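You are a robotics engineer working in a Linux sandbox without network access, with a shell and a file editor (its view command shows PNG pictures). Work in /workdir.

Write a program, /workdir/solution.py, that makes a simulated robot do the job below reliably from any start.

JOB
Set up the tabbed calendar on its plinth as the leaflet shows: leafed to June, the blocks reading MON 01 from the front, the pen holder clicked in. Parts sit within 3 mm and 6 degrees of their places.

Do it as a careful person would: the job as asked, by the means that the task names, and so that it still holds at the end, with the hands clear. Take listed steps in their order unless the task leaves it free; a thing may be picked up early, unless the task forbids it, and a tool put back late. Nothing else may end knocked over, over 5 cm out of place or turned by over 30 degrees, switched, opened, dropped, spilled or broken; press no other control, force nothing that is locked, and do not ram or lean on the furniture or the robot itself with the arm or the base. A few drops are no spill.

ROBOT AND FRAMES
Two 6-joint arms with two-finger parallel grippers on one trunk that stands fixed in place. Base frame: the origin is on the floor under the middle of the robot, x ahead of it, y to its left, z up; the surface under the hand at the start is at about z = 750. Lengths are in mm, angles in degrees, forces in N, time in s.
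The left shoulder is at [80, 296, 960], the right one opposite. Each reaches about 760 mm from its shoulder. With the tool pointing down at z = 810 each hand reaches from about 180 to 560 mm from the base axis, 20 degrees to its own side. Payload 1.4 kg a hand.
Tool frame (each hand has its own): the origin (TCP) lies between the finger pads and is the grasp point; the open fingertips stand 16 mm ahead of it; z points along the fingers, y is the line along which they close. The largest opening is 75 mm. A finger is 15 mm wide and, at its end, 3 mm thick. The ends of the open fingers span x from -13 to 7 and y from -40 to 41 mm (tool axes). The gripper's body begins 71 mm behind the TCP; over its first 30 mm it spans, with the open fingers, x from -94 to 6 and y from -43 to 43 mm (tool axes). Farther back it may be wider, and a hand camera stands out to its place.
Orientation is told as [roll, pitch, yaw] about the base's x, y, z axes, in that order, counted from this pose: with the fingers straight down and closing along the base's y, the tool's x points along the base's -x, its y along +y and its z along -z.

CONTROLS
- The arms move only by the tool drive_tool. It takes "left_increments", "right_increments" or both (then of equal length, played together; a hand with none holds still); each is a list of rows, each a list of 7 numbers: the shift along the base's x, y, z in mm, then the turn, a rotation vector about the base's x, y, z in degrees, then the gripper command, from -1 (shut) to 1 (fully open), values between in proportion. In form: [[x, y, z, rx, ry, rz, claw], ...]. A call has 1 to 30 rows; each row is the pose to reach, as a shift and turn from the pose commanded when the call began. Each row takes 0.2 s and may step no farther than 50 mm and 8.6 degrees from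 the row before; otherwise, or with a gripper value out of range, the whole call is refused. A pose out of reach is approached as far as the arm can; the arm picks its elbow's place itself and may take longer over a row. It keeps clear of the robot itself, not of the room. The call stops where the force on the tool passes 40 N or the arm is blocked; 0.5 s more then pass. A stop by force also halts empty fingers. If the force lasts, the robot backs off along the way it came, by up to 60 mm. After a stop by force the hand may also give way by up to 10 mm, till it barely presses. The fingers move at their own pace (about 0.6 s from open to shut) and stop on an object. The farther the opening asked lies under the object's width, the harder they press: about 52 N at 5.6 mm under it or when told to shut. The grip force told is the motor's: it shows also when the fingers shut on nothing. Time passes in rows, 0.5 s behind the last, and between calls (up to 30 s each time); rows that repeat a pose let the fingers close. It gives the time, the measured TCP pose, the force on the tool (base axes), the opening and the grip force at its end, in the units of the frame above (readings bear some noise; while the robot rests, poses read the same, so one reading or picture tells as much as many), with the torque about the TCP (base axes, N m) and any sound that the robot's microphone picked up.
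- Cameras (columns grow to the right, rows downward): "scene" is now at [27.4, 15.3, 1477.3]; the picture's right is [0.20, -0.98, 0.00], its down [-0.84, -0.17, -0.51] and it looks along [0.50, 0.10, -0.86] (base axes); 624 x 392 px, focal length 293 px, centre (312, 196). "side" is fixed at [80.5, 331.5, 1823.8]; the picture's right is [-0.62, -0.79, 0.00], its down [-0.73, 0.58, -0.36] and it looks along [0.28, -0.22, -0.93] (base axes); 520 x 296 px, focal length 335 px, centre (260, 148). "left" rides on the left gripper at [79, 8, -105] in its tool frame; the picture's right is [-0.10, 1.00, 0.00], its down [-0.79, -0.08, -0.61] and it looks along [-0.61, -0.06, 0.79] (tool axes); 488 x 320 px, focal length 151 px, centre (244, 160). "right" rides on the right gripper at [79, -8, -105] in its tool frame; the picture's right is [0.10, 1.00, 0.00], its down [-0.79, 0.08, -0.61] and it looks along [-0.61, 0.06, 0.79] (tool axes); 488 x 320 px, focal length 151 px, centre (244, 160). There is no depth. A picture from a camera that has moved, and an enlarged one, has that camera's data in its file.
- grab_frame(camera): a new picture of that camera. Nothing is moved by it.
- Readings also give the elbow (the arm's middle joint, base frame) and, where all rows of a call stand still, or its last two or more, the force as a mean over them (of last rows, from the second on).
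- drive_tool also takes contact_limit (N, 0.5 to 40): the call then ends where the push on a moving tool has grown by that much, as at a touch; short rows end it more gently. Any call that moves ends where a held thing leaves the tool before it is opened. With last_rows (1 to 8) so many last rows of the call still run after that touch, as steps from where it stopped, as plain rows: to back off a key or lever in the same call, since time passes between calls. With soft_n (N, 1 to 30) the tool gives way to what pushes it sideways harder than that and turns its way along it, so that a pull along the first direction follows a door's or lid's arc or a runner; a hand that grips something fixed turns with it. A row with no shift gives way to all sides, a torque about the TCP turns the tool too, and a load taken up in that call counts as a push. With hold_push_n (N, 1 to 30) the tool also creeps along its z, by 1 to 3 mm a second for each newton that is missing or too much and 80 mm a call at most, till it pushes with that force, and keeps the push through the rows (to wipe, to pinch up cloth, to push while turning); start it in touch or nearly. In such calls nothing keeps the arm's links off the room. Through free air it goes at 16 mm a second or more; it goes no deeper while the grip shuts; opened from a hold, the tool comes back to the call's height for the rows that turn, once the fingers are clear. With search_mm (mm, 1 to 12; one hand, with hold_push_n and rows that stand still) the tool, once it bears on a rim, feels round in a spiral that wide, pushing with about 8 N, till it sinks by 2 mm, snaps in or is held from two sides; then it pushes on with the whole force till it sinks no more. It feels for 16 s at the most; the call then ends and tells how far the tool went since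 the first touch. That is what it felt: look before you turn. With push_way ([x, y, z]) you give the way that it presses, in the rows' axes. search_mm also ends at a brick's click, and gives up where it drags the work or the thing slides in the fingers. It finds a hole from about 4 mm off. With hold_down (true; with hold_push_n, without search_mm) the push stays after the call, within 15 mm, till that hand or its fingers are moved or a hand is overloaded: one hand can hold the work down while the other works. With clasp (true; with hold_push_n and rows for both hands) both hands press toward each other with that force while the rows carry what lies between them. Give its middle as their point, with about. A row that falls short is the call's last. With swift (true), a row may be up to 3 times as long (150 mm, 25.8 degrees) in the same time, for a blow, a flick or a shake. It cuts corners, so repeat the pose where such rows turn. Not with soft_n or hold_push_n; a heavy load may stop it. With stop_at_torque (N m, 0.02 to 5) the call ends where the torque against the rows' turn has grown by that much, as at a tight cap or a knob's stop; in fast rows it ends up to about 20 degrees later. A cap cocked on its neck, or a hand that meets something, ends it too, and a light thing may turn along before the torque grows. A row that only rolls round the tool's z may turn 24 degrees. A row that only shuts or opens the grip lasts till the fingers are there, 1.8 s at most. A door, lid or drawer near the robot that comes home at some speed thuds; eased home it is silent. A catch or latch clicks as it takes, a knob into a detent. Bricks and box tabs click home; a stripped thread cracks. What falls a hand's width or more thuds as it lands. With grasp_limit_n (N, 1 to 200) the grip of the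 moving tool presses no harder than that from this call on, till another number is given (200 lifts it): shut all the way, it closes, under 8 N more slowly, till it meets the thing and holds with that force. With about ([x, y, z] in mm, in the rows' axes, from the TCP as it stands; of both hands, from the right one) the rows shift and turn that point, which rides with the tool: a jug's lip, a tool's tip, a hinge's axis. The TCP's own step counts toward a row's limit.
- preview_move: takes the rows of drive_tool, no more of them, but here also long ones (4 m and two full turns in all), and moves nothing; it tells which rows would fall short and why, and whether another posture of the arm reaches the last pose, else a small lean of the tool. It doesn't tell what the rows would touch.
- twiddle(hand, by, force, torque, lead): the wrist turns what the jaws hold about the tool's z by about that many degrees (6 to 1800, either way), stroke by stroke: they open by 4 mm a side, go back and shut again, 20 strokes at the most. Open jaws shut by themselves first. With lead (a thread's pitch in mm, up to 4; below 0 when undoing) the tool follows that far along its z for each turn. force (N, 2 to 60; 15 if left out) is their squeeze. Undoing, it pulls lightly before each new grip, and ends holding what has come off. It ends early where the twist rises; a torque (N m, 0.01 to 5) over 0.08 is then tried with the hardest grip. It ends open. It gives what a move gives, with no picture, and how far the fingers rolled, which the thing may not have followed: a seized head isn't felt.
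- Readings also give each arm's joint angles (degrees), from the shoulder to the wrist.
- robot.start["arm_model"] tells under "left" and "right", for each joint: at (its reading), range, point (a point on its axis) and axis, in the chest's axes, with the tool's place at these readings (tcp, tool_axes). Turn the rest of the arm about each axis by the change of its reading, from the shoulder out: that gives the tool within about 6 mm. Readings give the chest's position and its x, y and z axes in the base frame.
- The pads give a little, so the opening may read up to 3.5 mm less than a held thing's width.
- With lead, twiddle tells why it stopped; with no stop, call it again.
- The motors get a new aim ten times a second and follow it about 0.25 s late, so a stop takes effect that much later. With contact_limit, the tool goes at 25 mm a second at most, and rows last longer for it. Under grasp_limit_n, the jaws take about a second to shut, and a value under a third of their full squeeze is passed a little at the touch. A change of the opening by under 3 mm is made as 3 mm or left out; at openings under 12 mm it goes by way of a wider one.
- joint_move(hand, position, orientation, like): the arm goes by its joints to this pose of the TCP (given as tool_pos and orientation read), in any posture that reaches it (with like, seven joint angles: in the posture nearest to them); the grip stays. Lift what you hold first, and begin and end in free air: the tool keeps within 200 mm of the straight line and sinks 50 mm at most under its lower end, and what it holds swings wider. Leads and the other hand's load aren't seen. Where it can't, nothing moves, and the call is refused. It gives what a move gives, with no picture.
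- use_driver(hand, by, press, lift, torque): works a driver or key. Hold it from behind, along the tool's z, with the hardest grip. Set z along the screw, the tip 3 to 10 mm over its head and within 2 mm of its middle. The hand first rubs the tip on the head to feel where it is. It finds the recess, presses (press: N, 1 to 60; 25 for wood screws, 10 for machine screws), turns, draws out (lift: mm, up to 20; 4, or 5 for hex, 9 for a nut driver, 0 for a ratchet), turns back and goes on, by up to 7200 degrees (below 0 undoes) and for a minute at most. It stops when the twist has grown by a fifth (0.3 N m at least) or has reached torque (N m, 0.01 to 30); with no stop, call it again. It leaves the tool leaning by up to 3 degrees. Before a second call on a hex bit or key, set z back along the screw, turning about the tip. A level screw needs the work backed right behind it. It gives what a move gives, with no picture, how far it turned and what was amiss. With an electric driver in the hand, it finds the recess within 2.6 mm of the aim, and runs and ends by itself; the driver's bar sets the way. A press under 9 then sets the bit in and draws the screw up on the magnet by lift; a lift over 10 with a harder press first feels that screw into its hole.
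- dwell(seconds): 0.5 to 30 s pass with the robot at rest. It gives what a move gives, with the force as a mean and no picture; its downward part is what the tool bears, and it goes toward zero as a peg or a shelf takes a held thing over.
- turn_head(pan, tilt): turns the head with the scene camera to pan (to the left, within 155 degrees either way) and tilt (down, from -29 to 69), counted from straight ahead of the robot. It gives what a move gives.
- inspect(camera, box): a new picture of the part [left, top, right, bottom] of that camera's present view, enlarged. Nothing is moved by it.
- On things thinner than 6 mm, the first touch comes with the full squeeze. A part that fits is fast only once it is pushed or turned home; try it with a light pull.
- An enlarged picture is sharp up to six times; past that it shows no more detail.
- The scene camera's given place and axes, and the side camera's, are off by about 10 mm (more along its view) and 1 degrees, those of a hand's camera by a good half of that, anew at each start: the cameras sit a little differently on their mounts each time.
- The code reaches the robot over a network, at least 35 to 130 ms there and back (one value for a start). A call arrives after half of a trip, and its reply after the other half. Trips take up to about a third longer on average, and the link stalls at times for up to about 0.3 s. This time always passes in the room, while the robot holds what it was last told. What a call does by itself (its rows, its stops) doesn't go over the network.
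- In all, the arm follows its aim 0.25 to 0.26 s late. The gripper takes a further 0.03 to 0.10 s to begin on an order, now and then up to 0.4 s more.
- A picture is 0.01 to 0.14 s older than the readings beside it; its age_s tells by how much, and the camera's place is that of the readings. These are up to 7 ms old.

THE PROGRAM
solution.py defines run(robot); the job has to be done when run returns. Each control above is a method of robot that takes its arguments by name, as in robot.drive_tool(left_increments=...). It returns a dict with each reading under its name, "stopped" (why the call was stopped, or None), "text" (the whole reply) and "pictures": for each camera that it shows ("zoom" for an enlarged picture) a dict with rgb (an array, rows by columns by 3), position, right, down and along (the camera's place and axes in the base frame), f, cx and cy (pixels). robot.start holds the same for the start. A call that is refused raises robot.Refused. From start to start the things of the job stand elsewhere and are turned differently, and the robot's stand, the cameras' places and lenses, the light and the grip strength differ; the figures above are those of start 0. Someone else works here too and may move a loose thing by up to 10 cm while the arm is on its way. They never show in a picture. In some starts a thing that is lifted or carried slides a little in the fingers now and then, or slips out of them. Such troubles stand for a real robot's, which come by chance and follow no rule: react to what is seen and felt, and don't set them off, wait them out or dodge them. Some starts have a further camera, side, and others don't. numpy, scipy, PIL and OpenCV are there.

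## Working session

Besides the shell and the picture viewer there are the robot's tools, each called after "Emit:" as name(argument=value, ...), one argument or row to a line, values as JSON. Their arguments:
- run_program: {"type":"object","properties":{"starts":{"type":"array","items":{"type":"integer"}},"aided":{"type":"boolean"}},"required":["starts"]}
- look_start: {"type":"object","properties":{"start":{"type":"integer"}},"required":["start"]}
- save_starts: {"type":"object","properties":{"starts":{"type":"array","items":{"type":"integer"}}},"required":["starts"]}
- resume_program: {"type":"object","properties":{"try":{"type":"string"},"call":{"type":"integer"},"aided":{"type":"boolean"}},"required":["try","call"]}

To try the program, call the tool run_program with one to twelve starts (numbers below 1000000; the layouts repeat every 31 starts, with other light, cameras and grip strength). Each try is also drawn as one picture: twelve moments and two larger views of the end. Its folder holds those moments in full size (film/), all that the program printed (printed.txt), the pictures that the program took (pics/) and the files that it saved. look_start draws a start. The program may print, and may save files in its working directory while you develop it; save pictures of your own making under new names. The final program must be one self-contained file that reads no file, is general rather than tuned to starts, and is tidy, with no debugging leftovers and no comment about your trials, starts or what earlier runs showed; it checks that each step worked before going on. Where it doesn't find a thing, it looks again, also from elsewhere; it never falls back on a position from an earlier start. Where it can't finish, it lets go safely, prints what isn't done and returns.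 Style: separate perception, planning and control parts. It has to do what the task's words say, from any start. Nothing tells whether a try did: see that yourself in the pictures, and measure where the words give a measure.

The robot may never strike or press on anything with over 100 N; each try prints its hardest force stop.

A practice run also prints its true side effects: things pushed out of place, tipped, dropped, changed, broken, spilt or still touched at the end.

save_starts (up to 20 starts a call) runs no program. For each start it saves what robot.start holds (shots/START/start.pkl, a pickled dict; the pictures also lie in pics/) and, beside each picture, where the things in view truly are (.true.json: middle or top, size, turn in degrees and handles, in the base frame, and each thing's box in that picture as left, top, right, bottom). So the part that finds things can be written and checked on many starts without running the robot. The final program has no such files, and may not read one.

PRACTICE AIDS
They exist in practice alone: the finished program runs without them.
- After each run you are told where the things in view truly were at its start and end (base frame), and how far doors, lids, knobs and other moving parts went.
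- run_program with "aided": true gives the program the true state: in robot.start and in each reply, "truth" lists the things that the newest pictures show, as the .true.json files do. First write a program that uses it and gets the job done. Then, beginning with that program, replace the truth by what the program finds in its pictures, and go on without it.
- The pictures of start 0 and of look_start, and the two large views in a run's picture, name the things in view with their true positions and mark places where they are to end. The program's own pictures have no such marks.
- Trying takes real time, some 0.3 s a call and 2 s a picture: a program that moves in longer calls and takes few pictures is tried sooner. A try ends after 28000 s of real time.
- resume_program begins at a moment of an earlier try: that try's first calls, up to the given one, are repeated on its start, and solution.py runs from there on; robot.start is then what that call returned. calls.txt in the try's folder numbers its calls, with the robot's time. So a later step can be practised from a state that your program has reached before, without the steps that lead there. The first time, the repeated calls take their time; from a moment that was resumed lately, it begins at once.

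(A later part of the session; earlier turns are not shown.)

```bash
cd /workdir && cat src/job.py
```

```text
from survey import *
# ======================================================================
# Control: the job, step by step
# ======================================================================
RIB_WIDTH, BOARDS_WIDTH, RINGS_WIDTH = 70.6, 4.0, 11.4
TOUCH_GIVE = 1.2
LOOKOUTS = [[330, 130, 260], [250, -60, 260], [0, -90, 300], [-280, -40, 280]]
TITLES = {"plinth": "plinth", "calendar": "calendar", "rack": "pen rack", "weekday": "weekday block",
          "white": "white cube", "red": "red cube", "holder": "pen holder", "pen": "desk pen"}


class Job:
    def __init__(self, robot):
        self.link, self.layout = Link(robot), Layout()
        self.survey = Survey(Camera(self.link, "scene"), self.layout)
        self.left, self.right = self.arms = [Arm(self.link, name, self.layout) for name in ("left", "right")]
        self.left.other, self.right.other = self.right, self.left
        self.grip, self.move, self.clicked = None, None, False
        self.reaches = {}

    # ---- moving and looking round ----

    def park(self):
        for arm in self.arms:
            arm.park()

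    def carry_to(self, arm, name, goal, pace):
        arrived = arm.go(goal, pace)
        need(arm.carries, f"the {TITLES[name]} slipped from the {arm.name} hand")
        need(arrived, f"there is no way for the {TITLES[name]}")

    def cameras(self):
        """The head; then the hands, as they hover over one part of the desk after another."""
        yield self.survey.head
        pad = self.layout["pad"]
        for eye in transform(pad, LOOKOUTS):
            target = np.r_[eye[:2] + 30 * pad[:2, 1], PAD_TOP]
            for arm in sorted(self.arms, key=lambda each: -each.side * eye[1]):
                if arm.calibrated and not arm.carries and arm.go(arm.viewpoint(target, [eye - back * X for back in (0, 40, 80)])):
                    yield arm.camera
                    arm.park()
                    break

    def find(self, name):
        need(any(self.survey.find(name, camera) for camera in self.cameras()), f"the {TITLES[name]} is nowhere to be seen")
        return self.layout[name]

    def get_ready(self):
        """Finds the things, and calibrates both hands on the plinth."""
        need(self.survey.find_pad(), "the desk pad is nowhere to be seen")
        plinth = self.find("plinth")
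        for name in ("calendar", "rack", "holder", "pen", *BLOCK_SIZES):
            self.survey.find(name, self.survey.head)
        for arm in self.arms:
            arm.calibrate(plinth, self.layout.corners("calendar"))
            arm.park()
        self.left.calibrated = self.right.calibrated = length(difference(self.find("plinth"), plinth)) < 3

    def is_ready(self):
        return all(arm.calibrated for arm in self.arms)

    # ---- the plinth ----

    def plinth_faces_front(self):
        return abs(wrap(yaw_of(self.find("plinth")) - yaw_of(self.layout["pad"]))) <= 8

    def turn_plinth(self):
        plan = plan_plinth_turn(self.layout, self.arms)
        need(plan is not None, "there is no room to turn the plinth")
        arm, grip, way = plan
        hand, plinth = arm.hand, self.layout["plinth"]
        hand.open_to(FULL_OPENING)
        homeward = unit((hand.chain.points[0] - place_of(plinth)) * [1, 1, 0])
        above = [shifted(plinth @ grip, 60 * Z + back * homeward) for back in (0, 20, 40, 60)]
        need(arm.go(arm.best(above, spare=15)), "the plinth is out of reach")
        seen = arm.sight(EDGES["plinth"], plinth, 0.6, hidden=self.layout.corners("calendar"))
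        need(seen is not None, "the plinth is not where it was")
        arm.close_in(shifted(seen @ grip, 2 * Z), shifted(seen @ grip, 12 * Z))
        hand.lean(-10 * Z, rows=3)
        for force in (10, 200):
            hand.open_to(0, grasp_limit_n=force)
        need(arm.holds(RIB_WIDTH), "the fingers missed the plinth's grooves")
        way = [frame @ grip for frame in way]
        for goals, pace in ((way[:1], 0.3), (way[1:2], 0.3), (way[2:3], 0.3), (way[3:-2], 0.7), (way[-2:-1], 0.4)):
            hand.glide(*goals, pace=pace)
            need(arm.holds(RIB_WIDTH), "the plinth slipped from the fingers")
            hand.settle(goals[-1], within=np.full(6, 2.5), tries=3)
        hand.glide(way[-1], pace=0.1, learn=False)
        hand.lean(-10 * Z, rows=3)
        arm.let_go(FULL_OPENING, 70)
        self.layout.note("plinth", way[-1] @ inverse(grip))

    # ---- step 1: the calendar into the grooves ----

    def measure_calendar(self):
        """The standing calendar's pose in the plinth's frame."""
        if not self.survey.inspect_calendar():
            self.find("plinth")
            need(self.survey.inspect_calendar(), "the calendar is not to be seen on its plinth")
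        return self.layout.on_plinth("calendar")

    def calendar_stands(self):
        return self.layout.bases.get("calendar") == "plinth" and in_grooves(self.measure_calendar())

    def stand_calendar(self):
        """Goes on from wherever the calendar is: on the desk, in a hand, or askew on the plinth."""
        if self.layout.bases.get("calendar") == "plinth":
            self.take_by_rings(self.layout["calendar"], RING_LOOKS[1:])
            self.right.hand.glide(shifted(self.right.hand.pose, 12 * Z), pace=0.2)
            return self.set_in_grooves(12)
        plinth = self.find("plinth")
        if not self.right.carries:
            if not self.left.carries:
                self.lift_calendar()
            self.hand_over()
        self.swing_open()
        self.carry_to(self.right, "calendar", shifted(plinth @ SETTING @ self.grip, 45 * Z), 0.5)
        self.set_in_grooves(25)

    def lift_calendar(self):
        """Takes the lying calendar by its lower edge."""
        arm, hand, lying = self.left, self.left.hand, self.find("calendar")
        self.park()
        self.survey.learn_print()
        looks = [lying @ pose(rx(20) @ rz(yaw) @ TOOL_DOWN, [-30, -150, 150]) for yaw in (60, 90, 30)]
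        need(arm.go(arm.best(looks)), "the calendar is out of reach")
        lying = arm.sight(self.survey.front, lying, 0.7, slack=10)
        need(lying is not None, "the calendar is not where it was")
        posture = arm.best(FOOT_POSTURES, lambda each: [lying @ at for at in foot_approach(*each)],
                           opening=FOOT_OPENING, ignore=("calendar", "riser", "desk"), spare=8, gap=9)
        need(posture is not None, "the calendar's lower edge is out of reach")
        ready, before, grip, *lift = foot_approach(*posture)
        hand.open_to(FOOT_OPENING)
        need(arm.go(lying @ ready), "the calendar is out of reach")
        lying = arm.sight(self.survey.front, lying, 0.45)
        need(lying is not None, "the calendar is not where it was")
        arm.close_in(lying @ grip, lying @ before, within=2)
        hand.open_to(0, grasp_limit_n=200)
        hand.glide(*[lying @ at for at in lift], pace=0.4)
        need(arm.holds(BOARDS_WIDTH), "the left hand missed the calendar")
        self.grip = foot_grip(posture[0])
        self.layout.note_taken("calendar")
        arm.carry(balls_of("calendar", self.grip))

    def take_by_rings(self, calendar, looks):
        arm, hand = self.right, self.right.hand
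        hand.open_to(50)
        for look, slack in zip(looks, (10, 4)):
            need(arm.go(calendar @ look), "the calendar's rings are out of reach")
            calendar = arm.sight(self.survey.front, calendar, 0.5, slack)
            need(calendar is not None, "the right hand can't see the calendar")
        hand.glide(*[calendar @ at for at in RING_APPROACH[:-1]], pace=0.6)
        arm.close_in(calendar @ ring_grip(), calendar @ RING_APPROACH[-1])
        grip = inverse(calendar) @ hand.pose
        hand.open_to(0, grasp_limit_n=200)
        need(arm.holds(RINGS_WIDTH), "the right hand missed the calendar's rings")
        self.grip = grip
        self.layout.note_taken("calendar")
        arm.carry(tent_balls(grip))

    def hand_over(self):
        """Passes the calendar to the right hand."""
        left, right = self.arms
        offers = (each for each in handover_poses() if right.merit(
            [each @ at for at in (*RING_LOOKS, *RING_APPROACH, ring_grip())], 50, ("other arm",), spare=8) >= 1)
        offer = left.best(offers, lambda each: [each @ self.grip], spare=8)
        need(offer is not None, "there is no room to pass the calendar over")
        self.carry_to(left, "calendar", offer @ self.grip, 0.6)
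        left.hand.settle(offer @ self.grip, within=np.full(6, 3.0), tries=2)
        self.take_by_rings(left.hand.pose @ inverse(self.grip), RING_LOOKS)
        left.let_go(40, 70)
        left.park()

    def swing_open(self):
        """Holds the calendar face up, so that its back board swings out, and sees how it has turned in the fingers.

        The hinge holds that board only while it is tipped little farther than it will stand.
        """
        arm, hand = self.right, self.right.hand
        if tilt_of(hand.pose @ inverse(self.grip)) > 42:
            self.carry_to(arm, "calendar", arm.best(each @ self.grip for each in handover_poses()), 0.5)
        seen = self.survey.head.sight(self.survey.front, hand.pose @ inverse(self.grip), (6, 6, 4, 5, 5, 3), 0.5)
        if seen is not None:
            self.grip = pose(inverse(seen) @ hand.pose, place_of(self.grip))
            arm.load = tent_balls(self.grip)

    def set_in_grooves(self, height):
        """Lowers the calendar from this height while the left hand watches it, and lets it go."""
        left, right = self.arms
        hand, plinth = right.hand, self.layout["plinth"]
        left.hand.open_to(0)
        eyes = transform(plinth, [[-240, -170, 190], [-260, -150, 220], [-200, -200, 220]])
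        need(left.go(left.viewpoint(transform(plinth, [-30, 10, 45]), eyes)), "the left hand can't get a view")
        for _ in range(8):
            goal = shifted(plinth @ SETTING @ self.grip, height * Z)
            hand.glide(goal, pace=0.2)
            hand.settle(goal, transform(inverse(self.grip), [0, FOOT, -40]), (0.8, 0.8, 1.5, 0.8, 0.5, 0.5), tries=5)
            need(right.carries, "the calendar slipped from the right hand")
            seen, spread = self.survey.watch_calendar(left.camera, hand.pose @ inverse(self.grip))
            need(seen is not None, "the left hand can't see the calendar over the plinth")
            self.grip = inverse(plinth @ seen) @ hand.pose
            if spread < SPREAD - 0.4:
                hand.glide(shifted(hand.pose, 30 * Z), pace=0.3)
                raise Trouble("the calendar's back board has swung in")
            lowered = shifted(seen, -height * Z)
            if height == 3 and setting_error(lowered, CALENDAR_WAIST) < 1.6 and in_grooves(lowered):
                break
            height = 3 if height <= 12 and setting_error(lowered, CALENDAR_FEET) < 3 else 12
        hand.glide(shifted(plinth @ SETTING @ self.grip, -1.5 * Z), pace=0.08, learn=False)
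        right.let_go(34)
        self.layout.note("calendar", plinth @ SETTING)

    # ---- step 2: leafing ----

    def shows_june(self):
        self.measure_calendar()
        return self.survey.month == JUNE

    def turn_leaf(self):
        """Lifts the front leaf by its tab and lets it fall behind; the right hand takes the tabs on the right."""
        month, calendar = self.survey.month, self.layout["calendar"]
        need(month < JUNE, "the calendar is leafed past June")
        arm = self.left if month % 2 else self.right
        posture = arm.best(LEAF_POSTURES, lambda each: [calendar @ at for at in leaf_stroke(month, each)],
                           opening=0, ignore=("calendar",), spare=8, gap=9)
        need(posture is not None, "a tab is out of reach")
        ready, beside, behind, *over, away = leaf_stroke(month, posture)
        calendar = self.come_to_calendar(arm, ready)
        arm.close_in(calendar @ behind, calendar @ beside, within=1.5)
        arm.hand.glide(*[calendar @ at for at in over])
        arm.hand.glide(calendar @ away)

    def come_to_calendar(self, arm, ready):
        """Takes the shut fingers to this pose in the calendar's frame. Gives the calendar's pose as seen from there."""
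        arm.hand.open_to(0)
        need(arm.go(self.layout["calendar"] @ ready), "there is no way to the calendar")
        calendar = arm.sight(self.survey.front, self.layout["calendar"], 0.45)
        need(calendar is not None, f"the {arm.name} hand can't see the calendar")
        return calendar

    def calendar_is_centred(self):
        calendar = self.measure_calendar()
        return in_grooves(calendar) and length(calendar_miss(calendar)) < (2.2 if self.clicked else 1.6)

    def nudge_calendar(self):
        """Pushes the calendar toward its place with a fingertip. A push that falls short tells how far the next has to reach."""
        calendar, miss = self.layout["calendar"], calendar_miss(self.layout.on_plinth("calendar"))
        way = max((X, -X, Y), key=lambda each: each @ miss)
        need(way @ miss > 0.8, "the calendar can't be pushed toward its place")
        for arm in self.arms if way[0] > 0 else self.arms[::-1]:
            touch = arm.best(nudge_touches(way), lambda each: [calendar @ at for at in nudge_stroke(each, way)],
                             opening=0, ignore=("calendar",), spare=10, gap=5)
            if touch is not None:
                break
        need(touch is not None, "the calendar's edge is out of reach")
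        hand, along, push = arm.hand, self.layout["plinth"][:3, :3] @ way, (arm.name, *way)
        calendar = self.come_to_calendar(arm, nudge_stroke(touch, way)[0])
        ready, before, touching = (calendar @ at for at in nudge_stroke(touch, way))
        need(hand.glide(before, pace=0.5), f"the {arm.name} hand was held up")
        hand.settle(before)
        reached = hand.creep(touching, along, self.reaches.get(push, along @ transform(touching, FINGERTIP) + way @ miss + 0.8))
        hand.glide(before, ready, pace=0.5)
        self.park()
        self.reaches[push] = reached + way @ calendar_miss(self.measure_calendar())

    # ---- steps 3 to 5: the blocks, the holder and the pen ----

    def is_seated(self, name):
        self.find("plinth")
        if any(arm.carries for arm in self.arms):
            return False
        self.find(name)
        return sits_in_seat(name, self.layout.on_plinth(name)) and (name != "holder" or self.clicked)

    def seat(self, name):
        """Takes a small part, unless a hand has it already, and brings it to its seat or to a stop on the way.

        A holder that is in its hole is only pressed on: a pull would lift the plinth.
        """
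        if not any(arm.carries for arm in self.arms):
            self.move = (plan_block_move if name in BLOCK_SIZES else plan_rod_move)(self.layout, self.arms[::-1], name)
            need(self.move is not None, f"the {TITLES[name]} is out of reach")
            self.park()
            self.survey.remember_desk(name)
            if not self.grasp(self.move):
                return self.move.arm.back_off()
            if name == "holder" and self.layout.socket_of(name) == "plinth":
                held = self.move.arm.hand.pose @ inverse(self.move.grip)
                self.press_home(self.move, pose(axes_from(Z, held[:3, 1]), place_of(held)) @ self.move.grip)
                return self.leave(self.move)
            self.lift(self.move)
        put = {"holder": self.plug_in, "pen": self.put_in_holder}.get(name, self.put_in_pocket)
        (put if self.move.base == "plinth" else self.set_down)(self.move)
        self.leave(self.move)

    def grasp(self, move):
        """Shuts the fingers on a part. Tells False, with the part's pose put right, if it lies otherwise than was thought."""
        arm, hand, name, grip = move.arm, move.arm.hand, move.name, move.grip
        guess, up = self.layout[name], hover_for(name) * Z
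        hand.open_to(opening_for(name, grip, move.spare))
        above = shifted(twisted(guess, move.twist) @ grip, up)
        need(arm.go(above), f"there is no way to the {TITLES[name]}")
        seen = self.survey.sight_part(arm.camera, name)
        if seen is None and arm.go(above @ offset(z=-40)):
            seen = self.survey.sight_part(arm.camera, name)
        need(seen is not None, f"the {TITLES[name]} is not where it was")
        if name in ROD_SIZES:
            seen = pose(axes_from(seen[:3, 2], guess[:3, 1]), place_of(seen))
        if (np.abs(difference(seen, guess)) > [15, 15, 10, 15, 15, 15]).any():
            self.layout.note(name, seen)
            return False
        goal = twisted(seen, move.twist) @ grip
        arm.close_in(goal, shifted(goal, 0.55 * up), within=1.5)
        if has_fallen(name, seen):
            hand.press(shifted(goal, -3 * Z), -1.5 * Z)
        hand.open_to(0, grasp_limit_n=200)
        need(arm.holds(opening_for(name, grip) - 1, 4), f"the fingers missed the {TITLES[name]}")
        return True

    def lift(self, move):
        arm, name = move.arm, move.name
        arm.hand.glide(shifted(arm.hand.pose, hover_for(name) * Z), pace=0.3)
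        need(arm.holds(opening_for(name, move.grip) - 1), f"the {TITLES[name]} slipped from the fingers")
        self.layout.note_taken(name)
        arm.carry(balls_of(name, move.grip, 10))
        self.grip = move.grip
        self.measure_grip(move)

    def measure_grip(self, move):
        """Tells whether the held part shows where it was, or near it."""
        grip = move.arm.camera.measure_grip(EDGES[move.name], self.grip)
        self.grip = self.grip if grip is None else grip
        return grip is not None

    def bring(self, move, near):
        """Brings the held part to rest in this pose near its place. Gives the pose of its base as the hand sees it."""
        arm, hand, name = move.arm, move.arm.hand, move.name
        base = self.layout[move.base]
        above = shifted(base @ move.end @ self.grip, hover_for(name) * Z)
        self.carry_to(arm, name, above, 0.7)
        hand.settle(above, within=np.full(6, 2.0), tries=2)
        need(self.measure_grip(move), f"the {TITLES[name]} is not to be seen in the hand")
        foot = place_of(inverse(self.grip))
        if move.base == "plinth":
            base = self.survey.sight_plinth_past(arm.camera, name, hand.pose @ inverse(self.grip), base, (4, 4, 1.5, 0.7, 0.7, 1.2))
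            need(base is not None, "the plinth is not where it was")
            hand.glide(shifted(base @ near @ self.grip, 4 * Z), pace=0.25)
            hand.settle(shifted(base @ near @ self.grip, 4 * Z), foot, tries=3)
            nearer = self.survey.sight_plinth_past(arm.camera, name, hand.pose @ inverse(self.grip), base, (1, 1, 0.5, 0.3, 0.3, 0.4))
            base = base if nearer is None else nearer
        hand.glide(base @ near @ self.grip, pace=0.25)
        hand.settle(base @ near @ self.grip, foot)
        return base

    def set_down(self, move):
        hand, base = move.arm.hand, self.bring(move, shifted(move.end, 7 * Z))
        hand.glide(base @ move.end @ self.grip, pace=0.06, learn=False)
        hand.press(shifted(base @ move.end @ self.grip, -2 * Z), -1.5 * Z)

    def put_in_holder(self, move):
        """The pen's tip enters along the line of sight, so that an error in distance does no harm.

        It goes on down in a loose grip, which does not lever the holder.
        """
        hand, sight = move.arm.hand, -unit(transform(self.grip, place_of(move.arm.camera.mount)))
        before, entered, sunk = (move.end @ offset(*BORE_DEPTH * Z + step) for step in (-13 * sight, 1.5 * sight, -15 * Z))
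        base = self.bring(move, before)
        hand.glide(base @ entered @ self.grip, pace=0.06, learn=False)
        hand.settle(base @ entered @ self.grip, place_of(inverse(self.grip)), (1.2, 1.2, 3, 2, 2, 3), tries=2)
        hand.glide(base @ sunk @ self.grip, pace=0.06, learn=False)
        self.measure_grip(move)
        if (np.abs(difference(hand.pose @ inverse(self.grip), base @ sunk)[:3]) > 7).any():
            self.lift_off(move, 35)
            raise Trouble("the desk pen missed its holder")
        hand.open_to(0, grasp_limit_n=3)
        hand.glide(base @ move.end @ self.grip, pace=0.06, learn=False)
        hand.press(base @ move.end @ self.grip, -1.5 * Z)

    def feel_for_seat(self, move, base):
        """Dips the part's lowest corner into its seat, draws it against the walls there and sets it upright.

        Gives the way drawn, and how far the part rose meanwhile.
        """
        hand, way = move.arm.hand, base[:3, :3] @ drawing_way(move.dips[0])
        dipped, drawn, upright = (base @ frame @ self.grip for frame in move.dips[0][1:])
        hand.press(dipped, -1.5 * Z, rows=4)
        touch = lowest_height(move.name, hand.pose @ inverse(self.grip))
        hand.press(drawn, 3 * way - 1.5 * Z, rows=5)
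        hand.press(upright, 1.5 * way - 3 * Z, rows=4)
        return way, lowest_height(move.name, hand.pose @ inverse(self.grip)) - touch

    def lift_off(self, move, height):
        """Lifts a part that missed its seat; the next try draws it another way."""
        move.dips = move.dips[1:] + move.dips[:1]
        move.arm.hand.relax()
        move.arm.hand.glide(shifted(move.arm.hand.pose, height * Z), pace=0.3)

    def put_in_pocket(self, move):
        hand = move.arm.hand
        way, rise = self.feel_for_seat(move, self.bring(move, move.dips[0][0]))
        if rise > 1.5:
            self.lift_off(move, hover_for(move.name))
            raise Trouble(f"the {TITLES[move.name]} did not sink into its pocket")
        middle = shifted(hand.pose, -2.2 * way)
        hand.relax()
        hand.glide(shifted(middle, 1.5 * Z), learn=False)
        hand.press(middle, -1.5 * Z)

    def touch_plinth(self, move, near):
        """Sets the holder down on the plinth's top from this pose, and lifts it again.

        Gives the plinth's pose, put right along the line of sight, where the camera tells it least well.
        """
        hand, base = move.arm.hand, self.bring(move, near)
        hand.press(shifted(base @ near @ self.grip, -12 * Z), -1.5 * Z, rows=5)
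        held = hand.pose @ inverse(self.grip)
        rise = lowest_height(move.name, inverse(base) @ held) + TOUCH_GIVE
        base = slid_along_sight(held, move.arm.camera.pose, rise) @ inverse(held) @ base
        hand.glide(base @ near @ self.grip, pace=0.25, learn=False)
        return base

    def plug_in(self, move):
        hand, over = move.arm.hand, move.dips[0][0]
        base = self.touch_plinth(move, shifted(over, -9 * drawing_way(move.dips[0])))
        over, seen = (base @ frame @ self.grip for frame in (shifted(over, -2.5 * Z), move.end))
        hand.glide(over, pace=0.25)
        hand.settle(over, place_of(inverse(self.grip)))
        self.link.sounds = ""
        way, _ = self.feel_for_seat(move, base)
        felt = pose(seen, [*(place_of(hand.pose) - 0.7 * way)[:2], seen[2, 3]])
        hand.press(felt, -7 * Z, rows=3)
        if "snap" not in self.link.sounds and hand.pose[2, 3] > felt[2, 3] + 0.62 * PEG_LENGTH:
            self.lift_off(move, 25)
            stayed = self.survey.sight_plinth_past(move.arm.camera, move.name, hand.pose @ inverse(self.grip), base, (3, 3, 3, 0.7, 0.7, 1))
            need(stayed is None or stayed[2, 3] > base[2, 3] + 6, "the pen holder did not sink into its hole")
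            hand.press(felt, -7 * Z, rows=10)
        self.press_home(move, felt)

    def press_home(self, move, goal):
        """Presses the holder harder and harder till it clicks; then the loosened fingers press its collar flat."""
        hand = move.arm.hand
        for force in range(11, 36, 4):
            if "snap" in self.link.sounds or not hand.press(goal, -force * Z):
                break
        self.clicked = "snap" in self.link.sounds
        hand.relax()
        collar = shifted(hand.pose, -12 * Z)
        hand.open_to(0, grasp_limit_n=3)
        for force in (5, 12, 20):
            hand.press(collar, -force * Z, rows=2)

    def leave(self, move):
        arm, hand = move.arm, move.arm.hand
        hand.relax()
        hand.open_to(opening_for(move.name, move.grip, LEAVING_SPARE if move.name in BLOCK_SIZES else 20))
        arm.load = arm.load[:0]
        hand.glide(shifted(hand.pose, hover_for(move.name) * Z), pace=0.3)
        self.layout.note(move.name, self.layout[move.base] @ move.end)

    # ---- the whole ----

    def achieve(self, is_done, attempt, tries):
        """Makes attempts till a look shows that the step is done. Tells whether it is."""
        for remaining in range(tries, -1, -1):
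            try:
                self.park()
                if is_done():
                    return True
                if remaining:
                    attempt()
            except (Trouble, self.link.robot.Refused) as trouble:
                print(f"Trouble: {trouble}.")
                for arm in self.arms:
                    arm.back_off()
        return False

    def do(self):
        """Takes the steps in their order, then goes over them once more. Gives what is not done."""
        for arm in self.arms:
            arm.hand.swing(arm.rest)
        steps = {"finding the things": (self.is_ready, self.get_ready, 3),
                 "standing the calendar in the grooves": (self.calendar_stands, self.stand_calendar, 6),
                 "leafing to June": (self.shows_june, self.turn_leaf, 11),
                 "centring the calendar": (self.calendar_is_centred, self.nudge_calendar, 7),
                 **{f"seating the {TITLES[name]}": (partial(self.is_seated, name), partial(self.seat, name), 7) for name in SEATS}}
        titles = list(steps)
        for k, title in enumerate(titles):
            if k == 1:
                self.achieve(self.plinth_faces_front, self.turn_plinth, 4)
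            done = self.achieve(*steps[title])
            if not done and (k < 3 or any(arm.carries for arm in self.arms) or "holder" in title and not self.clicked):
                return titles[k:]
        return [title for title in titles[2:] if not self.achieve(*steps[title][:2], 2)]

    def withdraw(self):
        """Puts down what the hands still carry, and takes them clear."""
        for arm in self.arms:
            if arm.carries:
                arm.put_down(transform(self.layout["pad"], [[x, y, 0] for y in (60, 0, -60) for x in range(-300, 400, 50)]))
        self.park()


def run(robot):
    job = Job(robot)
    undone = job.do()
    job.withdraw()
    print("Not done: " + "; ".join(undone) + "." if undone else "The calendar is set up.")
```

```bash
cd /workdir && cat src/arms.py src/cell.py
```

```text
from parts import *
# ======================================================================
# Control: kinematics, and a hand that makes up for friction and offsets
# ======================================================================
ROW_MM, ROW_DEGREES = 44.0, 7.6
FULL_OPENING = 75.0
FINE = (0.7, 0.7, 1.0, 1.0, 1.0, 0.7)


class Chain:
    """The kinematics of one arm."""

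    MOVING = [0, 1, 3, 4, 5, 6]
    STRAIGHT_ELBOW = 26.0

    def __init__(self, model, chest):
        self.rest = np.array(model["at"])[self.MOVING]
        self.low, self.high = np.array(model["range"])[self.MOVING].T
        self.points = transform(chest, np.array(model["point"])[self.MOVING])
        self.axes = unit(np.array(model["axis"])[self.MOVING] @ chest[:3, :3].T)
        self.tool = chest @ pose(nearest_rotation(np.array(model["tool_axes"]).T), model["tcp"])
        self.skews = np.cross(np.eye(3), self.axes[:, None])
        self.squares = self.skews @ self.skews

    def links(self, joints):
        """The tool's pose, and a point on each joint's axis with that axis."""
        angles = np.radians(joints - self.rest)[:, None, None]
        turns = np.eye(3) + np.sin(angles) * self.skews + (1 - np.cos(angles)) * self.squares
        rotation, shift, points, axes = np.eye(3), np.zeros(3), np.zeros((6, 3)), np.zeros((6, 3))
        for k in range(6):
            points[k], axes[k] = rotation @ self.points[k] + shift, rotation @ self.axes[k]
            rotation = rotation @ turns[k]
            shift = points[k] - rotation @ self.points[k]
        return pose(rotation, shift) @ self.tool, points, axes

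    def forward(self, joints):
        return self.links(joints)[0]

    def jacobian(self, joints, point):
        """How a point that rides on the tool shifts and turns for a degree of each joint."""
        _, points, axes = self.links(joints)
        return np.r_[np.radians(np.cross(axes, point - points)).T, axes.T]

    def solve(self, goal, seed):
        """The joint angles nearest to this pose, and by how many mm they miss it."""
        joints = np.array(seed, float)
        for _ in range(30):
            tool, points, axes = self.links(joints)
            miss = difference(goal, tool) * [1, 1, 1, 3, 3, 3]
            if length(miss) < 0.02:
                break
            slope = np.r_[np.radians(np.cross(axes, tool[:3, 3] - points)).T, 3 * axes.T]
            step = np.linalg.solve(slope.T @ slope + 0.02 * np.eye(6), slope.T @ miss)
            moved = np.clip(joints + step * min(1, 25 / np.abs(step).max()), self.low, self.high)
            if length(moved - joints) < 0.002:
                break
            joints = moved
        return joints, length(miss)

    def room(self, joints):
        """Degrees to the nearest end of a joint's range, or to an elbow too straight to be steered well."""
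        return float(min(*(joints - self.low), *(self.high - joints), joints[2] - self.STRAIGHT_ELBOW))

    def within_range(self, joints, spare):
        low = np.where(np.arange(6) == 2, self.STRAIGHT_ELBOW, self.low)
        return np.clip(joints, low + spare, self.high - spare)

    def telling_part(self, joints, change):
        """A change of the joints without the part that hardly moves the tool."""
        slope = self.jacobian(joints, place_of(self.forward(joints))) * np.repeat([1, 4], 3)[:, None]
        return np.linalg.solve(slope.T @ slope + 2 * np.eye(6), slope.T @ slope @ change)


class Link:
    """The robot, its newest readings, and all that it has heard."""

    def __init__(self, robot):
        self.robot = robot
        self.readings, self.sounds = dict(robot.start), ""

    def call(self, control, **arguments):
        reply = getattr(self.robot, control)(**arguments)
        self.readings.update(reply)
        self.sounds += str(reply.get("heard", ""))
        return reply

    def picture(self, camera, box=None):
        if box is None:
            return self.call("grab_frame", camera=camera)["pictures"][camera]
        return self.call("inspect", camera=camera, box=[int(edge) for edge in box])["pictures"]["zoom"]


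class Hand:
    """One arm. Poses are true ones: the motors' readings corrected by the offsets learnt so far."""

    DEAD_BAND = np.array([0.33, 0.75, 0.6, 0.45, 0.45, 0.55])
    RIPPLE = np.array([0.07, 0.15, 0.15, 0.14, 0.14, 0.15])
    STIFFNESS = np.array([80.0, 80, 80, 10, 10, 10])
    POSE_NOISE = np.array([1.5, 1.5, 1.5, 0.3, 0.3, 0.3])
    OFFSET_DOUBT = np.array([1.2, 0.7, 0.8, 3.5, 2.5, 3.5, 18, 14, 8])

    def __init__(self, link, name):
        self.link, self.name = link, name
        readings = link.readings
        chest = pose(nearest_rotation(np.array(readings["chest axes"]).T), readings["chest position"])
        self.chain = Chain(readings["arm_model"][name], chest)
        self.aim = self.motor_pose()
        self.claw = float(np.clip(2 * self.opening / FULL_OPENING - 1, -1, 1))
        self.leads = np.array([-self.DEAD_BAND, self.DEAD_BAND])
        self.forget_offsets()
        self.halted = None

    def forget_offsets(self):
        self.offsets, self.offset_spread = np.zeros(9), np.diag(self.OFFSET_DOUBT ** 2)

    def reading(self, key):
        return np.array(self.link.readings[f"{self.name}_{key}"], float)

    @property
    def opening(self):
        return float(self.reading("gripper_width"))

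    def motor_pose(self):
        rotation = Rotation.from_euler("xyz", self.reading("orientation"), degrees=True).as_matrix()
        return pose(rotation @ TOOL_DOWN, self.reading("tool_pos"))

    @property
    def joints(self):
        return self.chain.solve(self.motor_pose(), self.reading("joint angles")[Chain.MOVING])[0]

    def pose_at(self, joints):
        return shifted(self.chain.forward(joints + self.offsets[:6]), self.offsets[6:])

    @property
    def pose(self):
        return self.pose_at(self.joints)

    def joints_for(self, goal, seed=None):
        """The motor angles for a true pose, or None if it is out of reach."""
        goal = shifted(goal, -self.offsets[6:])
        for start in (seed, self.chain.rest):
            if start is not None:
                joints, miss = self.chain.solve(goal, start)
                if miss < 0.5:
                    return joints - self.offsets[:6]
        return None

    def room_at(self, goal):
        joints = self.joints_for(goal)
        return -90.0 if joints is None else self.chain.room(joints)

    def offset_slope(self, joints, point):
        return np.c_[self.chain.jacobian(joints, point - self.offsets[6:]), np.eye(6, 3)]

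    def spread_at(self, joints, point):
        """The covariance of the pose of a point that rides on the tool."""
        slope = self.offset_slope(joints, point)
        return slope @ self.offset_spread @ slope.T + np.diag(np.square(self.POSE_NOISE))

    def doubt_at(self, point):
        """How far off a thing at this point may seem to the hand: three shifts and three turns."""
        return np.sqrt(np.diag(self.spread_at(self.joints, point))) + np.repeat([2.5, 0.7], 3)

    def learn_offsets(self, seen, known):
        """Corrects the offsets from the pose at which a part with a known pose was seen."""
        joints, tool = self.joints, self.pose
        slope = self.offset_slope(joints, place_of(tool))
        gain = self.offset_spread @ slope.T @ np.linalg.inv(self.spread_at(joints, place_of(tool)))
        self.offsets += gain @ difference(known @ inverse(seen) @ tool, tool)
        self.offset_spread -= gain @ slope @ self.offset_spread

    def send(self, aims, **options):
        """Drives the motors through these poses. Tells whether the last one was commanded."""
        rows, self.halted = [], None
        for aim in aims:
            before = rows[-1] if rows else self.aim
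            step = difference(aim, before)
            count = int(max(length(step[:3]) / 49, length(step[3:]) / 8.4)) + 1
            rows += [nudged(before, step * (k + 1) / count) for k in range(count)]
        for first in range(0, len(rows), 18):
            part = rows[first:first + 18]
            increments = [[*map(float, difference(row, self.aim)), self.claw] for row in part]
            reply = self.link.call("drive_tool", **{f"{self.name}_increments": increments}, **options)
            self.halted = reply["stopped"] or next((key for key in reply if "out of reach" in key), None)
            self.aim = self.motor_pose() if self.halted else part[-1]
            if self.halted and not reply["stopped"]:
                self.stay()
            if self.halted:
                return False
        return True

    def stay(self):
        """Makes the measured pose the commanded one, which is not known once a row has fallen short."""
        with contextlib.suppress(self.link.robot.Refused):
            self.link.call("joint_move", hand=self.name, position=self.reading("tool_pos").tolist(),
                           orientation=self.reading("orientation").tolist(), like=self.reading("joint angles").tolist())

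    def follow(self, path, learn=True, **options):
        """Takes the joints along a path, each commanded ahead by the lead that its friction needs."""
        at, aims = self.joints, []
        for joints in path:
            way = np.clip((joints - at) / 0.08, -1, 1)
            lead = self.leads.mean(0) + way * (self.leads[1] - self.leads[0]) / 2
            aims.append(self.chain.forward(np.clip(joints + lead, self.chain.low + 0.3, self.chain.high - 0.3)))
            at = joints
        done = self.send(aims, **options)
        if done and learn:
            miss = np.clip(self.chain.telling_part(at, at - self.joints) * np.abs(way), -4, 4)
            own = np.clip(miss, -0.3, 0.3)
            self.leads += miss - own + 0.2 * own
            self.leads[(way > 0).astype(int), np.arange(6)] += 0.35 * own
            half = np.clip((self.leads[1] - self.leads[0]) / 2, 0.5 * self.DEAD_BAND, 1.8 * self.DEAD_BAND)
            self.leads = self.leads.mean(0) + [-half, half]
        return done

    def path_through(self, poses, pace=1.0):
        """Joint angles along straight lines through these poses, or None if one is out of reach."""
        path, before = [self.joints], self.pose
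        for goal in poses:
            step = difference(goal, before)
            count = int(max(length(step[:3]) / ROW_MM, length(step[3:]) / ROW_DEGREES) / pace) + 1
            for k in range(count):
                path.append(self.joints_for(nudged(before, step * (k + 1) / count), path[-1]))
                if path[-1] is None:
                    return None
            before = goal
        return path[1:]

    def path_over(self, stops, pace=1.0):
        """Joint angles along straight lines in joint space, eased at the ends of each."""
        path = [self.joints]
        for end in stops:
            start = path[-1]
            knots = [self.chain.forward(joints) for joints in np.linspace(start, end, 9)]
            steps = np.array([difference(b, a) for a, b in zip(knots, knots[1:])])
            rows = 8 * max(np.linalg.norm(steps[:, :3], axis=1).max() / ROW_MM,
                           np.linalg.norm(steps[:, 3:], axis=1).max() / ROW_DEGREES) / pace
            speeds = np.r_[0.5, np.ones(int(rows)), 0.5]
            path += [start + (end - start) * share for share in np.cumsum(speeds) / speeds.sum()]
        return path[1:]

    def glide(self, *poses, pace=1.0, **options):
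        path = self.path_through(poses, pace)
        return path is not None and self.follow(path, **options)

    def swing(self, goal, pace=1.0, **options):
        end = self.joints_for(goal, self.joints)
        return end is not None and self.follow(self.path_over([end], pace), **options)

    def settle(self, goal, point=None, within=FINE, tries=7):
        """Brings a point of the tool frame to its place, moving only the joints that help.

        within gives the error to put up with: three shifts and three turns, in the base axes.
        """
        carried = offset(*(FINGERTIP if point is None else point))
        weights = 1 / np.array(within, float)
        for attempt in range(tries + 1):
            joints = self.joints
            at = self.pose_at(joints) @ carried
            miss = difference(goal @ carried, at) * weights
            if np.abs(miss).max() < 1 or attempt == tries:
                break
            if np.abs(miss).max() > 8:
                moved = self.glide(goal, pace=0.4)
            else:
                slope = self.chain.jacobian(joints, place_of(at) - self.offsets[6:]) * weights[:, None]
                moved = self.follow([joints + self.steadiest_step(slope, miss)])
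            if not moved:
                return False
        return bool(np.abs(miss).max() < 2)

    def steadiest_step(self, slope, miss):
        """The joint step that leaves the least error, given that each joint moved adds its ripple."""
        ripple = (slope ** 2).sum(0) * self.RIPPLE ** 2
        options = []
        for used in list(itertools.product((0.0, 1.0), repeat=6))[1:]:
            part = slope * used
            step = np.linalg.solve(part.T @ part + 0.01 * np.eye(6), part.T @ miss)
            options.append((length(miss - part @ step) ** 2 + ripple @ used, step))
        return min(options, key=lambda option: option[0])[1]

    def lean(self, shift, rows=1):
        """Commands the hand that much farther, so that it presses on what it touches."""
        return self.send([shifted(self.aim, np.multiply(shift, (k + 1) / rows)) for k in range(rows)])

    def creep(self, goal, way, reach):
        """Takes the fingertips along way, through this pose and without overshooting, as far as reach. Gives how far they came."""
        def short(frame):
            return reach - way @ transform(frame, FINGERTIP)

        self.glide(shifted(goal, (short(goal) - 2.5) * way), pace=0.1, learn=False)
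        for _ in range(8):
            if short(self.pose) < 0.3 or not self.lean(min(0.7 * short(self.pose), 1.5) * way):
                break
        return reach - short(self.pose)

    def press(self, goal, force, rows=1):
        """Takes each joint past a pose by as much as it gives under this force (N) on the TCP."""
        joints = self.joints_for(goal, self.joints)
        if joints is None:
            return False
        slope = self.chain.jacobian(joints, place_of(self.chain.forward(joints)))[:3]
        give = np.degrees(np.degrees(slope.T @ force) / 1000 / self.STIFFNESS)
        return self.follow(np.linspace(self.joints, joints + give, rows + 1)[1:], learn=False)

    def relax(self):
        """Commands the hand to where it is, so that it does not spring away when it lets go."""
        self.leads = np.array([-self.DEAD_BAND, self.DEAD_BAND])
        return self.send([self.motor_pose()])

    def open_to(self, opening, **options):
        self.claw = float(np.clip(2 * opening / FULL_OPENING - 1, -1, 1))
        return self.send([self.aim], **options)
from plans import *
# ======================================================================
# Control: the robot at its desk
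# ======================================================================


class Trouble(Exception):
    """A step did not work."""


def need(condition, what):
    if not condition:
        raise Trouble(what)


class Arm(Pilot):
    """A hand with its camera and its planner."""

    def __init__(self, link, name, room):
        hand = Hand(link, name)
        super().__init__(hand, HandCamera(hand), room)
        self.name, self.side = name, 1 if name == "left" else -1
        self.rest = pose(TOOL_DOWN, [250, self.side * 490, 1010])
        self.calibrated, self.width = False, 0.0

    def park(self):
        """Takes the hand out of the head's view; what it carries keeps its attitude."""
        if len(self.load):
            places = itertools.product((400, 340, 460), self.side * np.array([420, 340, 260]), (1020, 980))
            return self.go(self.best(pose(self.hand.pose, place) for place in places), pace=0.6)
        return self.parked or self.go(self.rest)

    @property
    def parked(self):
        return length(difference(self.rest, self.hand.pose)) < 25

    def sight(self, model, guess, least, slack=0.0, hidden=()):
        """As Camera.sight, for a part that may have moved by slack (mm)."""
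        doubt = self.hand.doubt_at(place_of(guess)) + slack * np.array([1, 1, 0.3, 0.1, 0.1, 0.4])
        return self.camera.sight(model, guess, doubt, least, hidden)

    def close_in(self, grip, before, within=1.0):
        """Comes to rest exactly on the pose before a grip, then goes straight on to the grip."""
        hand = self.hand
        need(hand.glide(before, pace=0.6), f"the {self.name} hand was held up")
        hand.settle(before, within=np.multiply(within, FINE), tries=4)
        need(hand.glide(grip, pace=0.3), f"the {self.name} hand was held up")
        hand.settle(grip, within=np.multiply(1.5 * within, FINE), tries=2)

    def holds(self, width, leeway=2.5):
        return abs(self.hand.opening - width) < leeway

    def carry(self, balls):
        self.load, self.width = balls, self.hand.opening

    @property
    def carries(self):
        """Whether what the hand took is still between its fingers."""
        return len(self.load) > 0 and self.holds(self.width)

    def back_off(self):
        """Frees a hand that carries nothing from whatever it touches."""
        hand = self.hand
        if not self.carries and not self.parked:
            self.let_go(hand.opening + 14 if hand.claw == -1 and hand.opening > 1.5 else hand.opening)
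        self.load = self.load if self.carries else self.load[:0]

    def put_down(self, spots):
        """Lets go of the load just over the spot where it can be brought lowest."""
        for height, spot in itertools.product(range(10, 260, 10), spots):
            goal = pose(self.hand.pose, spot + height * Z)
            if self.merit([goal], spare=1, gap=1) > 0 and self.go(goal, pace=0.5):
                return self.let_go(self.hand.opening + 25)

    def let_go(self, opening, back=50.0):
        self.hand.relax()
        self.hand.open_to(opening)
        self.load = self.load[:0]
        self.hand.glide(self.hand.pose @ offset(z=-back), pace=0.5)

    def telling_pose(self, target):
        """Of some free poses that show the target, the one that tells most about the joints' offsets."""
        options = []
        for _ in range(60):
            yaw, pitch, roll = self.chance.uniform([-15, 10, -85], [85, 55, 85]) * [-self.side, -1, 1]
            goal = self.camera.aimed(rz(yaw) @ ry(pitch) @ rz(roll) @ TOOL_DOWN, target, self.chance.uniform(260, 320))
            if self.merit([goal], spare=14, gap=55) >= 1:
                spread = self.hand.spread_at(self.hand.joints_for(goal), place_of(goal))
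                travel = np.abs(self.hand.joints_for(goal) - self.hand.joints).max()
                options.append((np.linalg.slogdet(spread)[1] - travel / 250, goal))
        return max(options, key=lambda option: option[0])[1] if options else None

    def calibrate(self, plinth, hidden=()):
        """Learns the camera's mount and the joints' offsets by looking at the plinth from several sides."""
        self.hand.forget_offsets()
        measured, looks = self.camera.measure_mount(), 0
        for _ in range(10):
            goal = self.telling_pose(place_of(plinth))
            if goal is not None and self.go(goal):
                measured = measured or self.camera.measure_mount()
                seen = self.sight(EDGES["plinth"], plinth, 0.65, hidden=hidden)
                if measured and seen is not None:
                    self.hand.learn_offsets(seen, plinth)
                    looks += 1
            if looks == 5:
                break
        need(looks >= 3, f"the {self.name} hand could not see the plinth")
```

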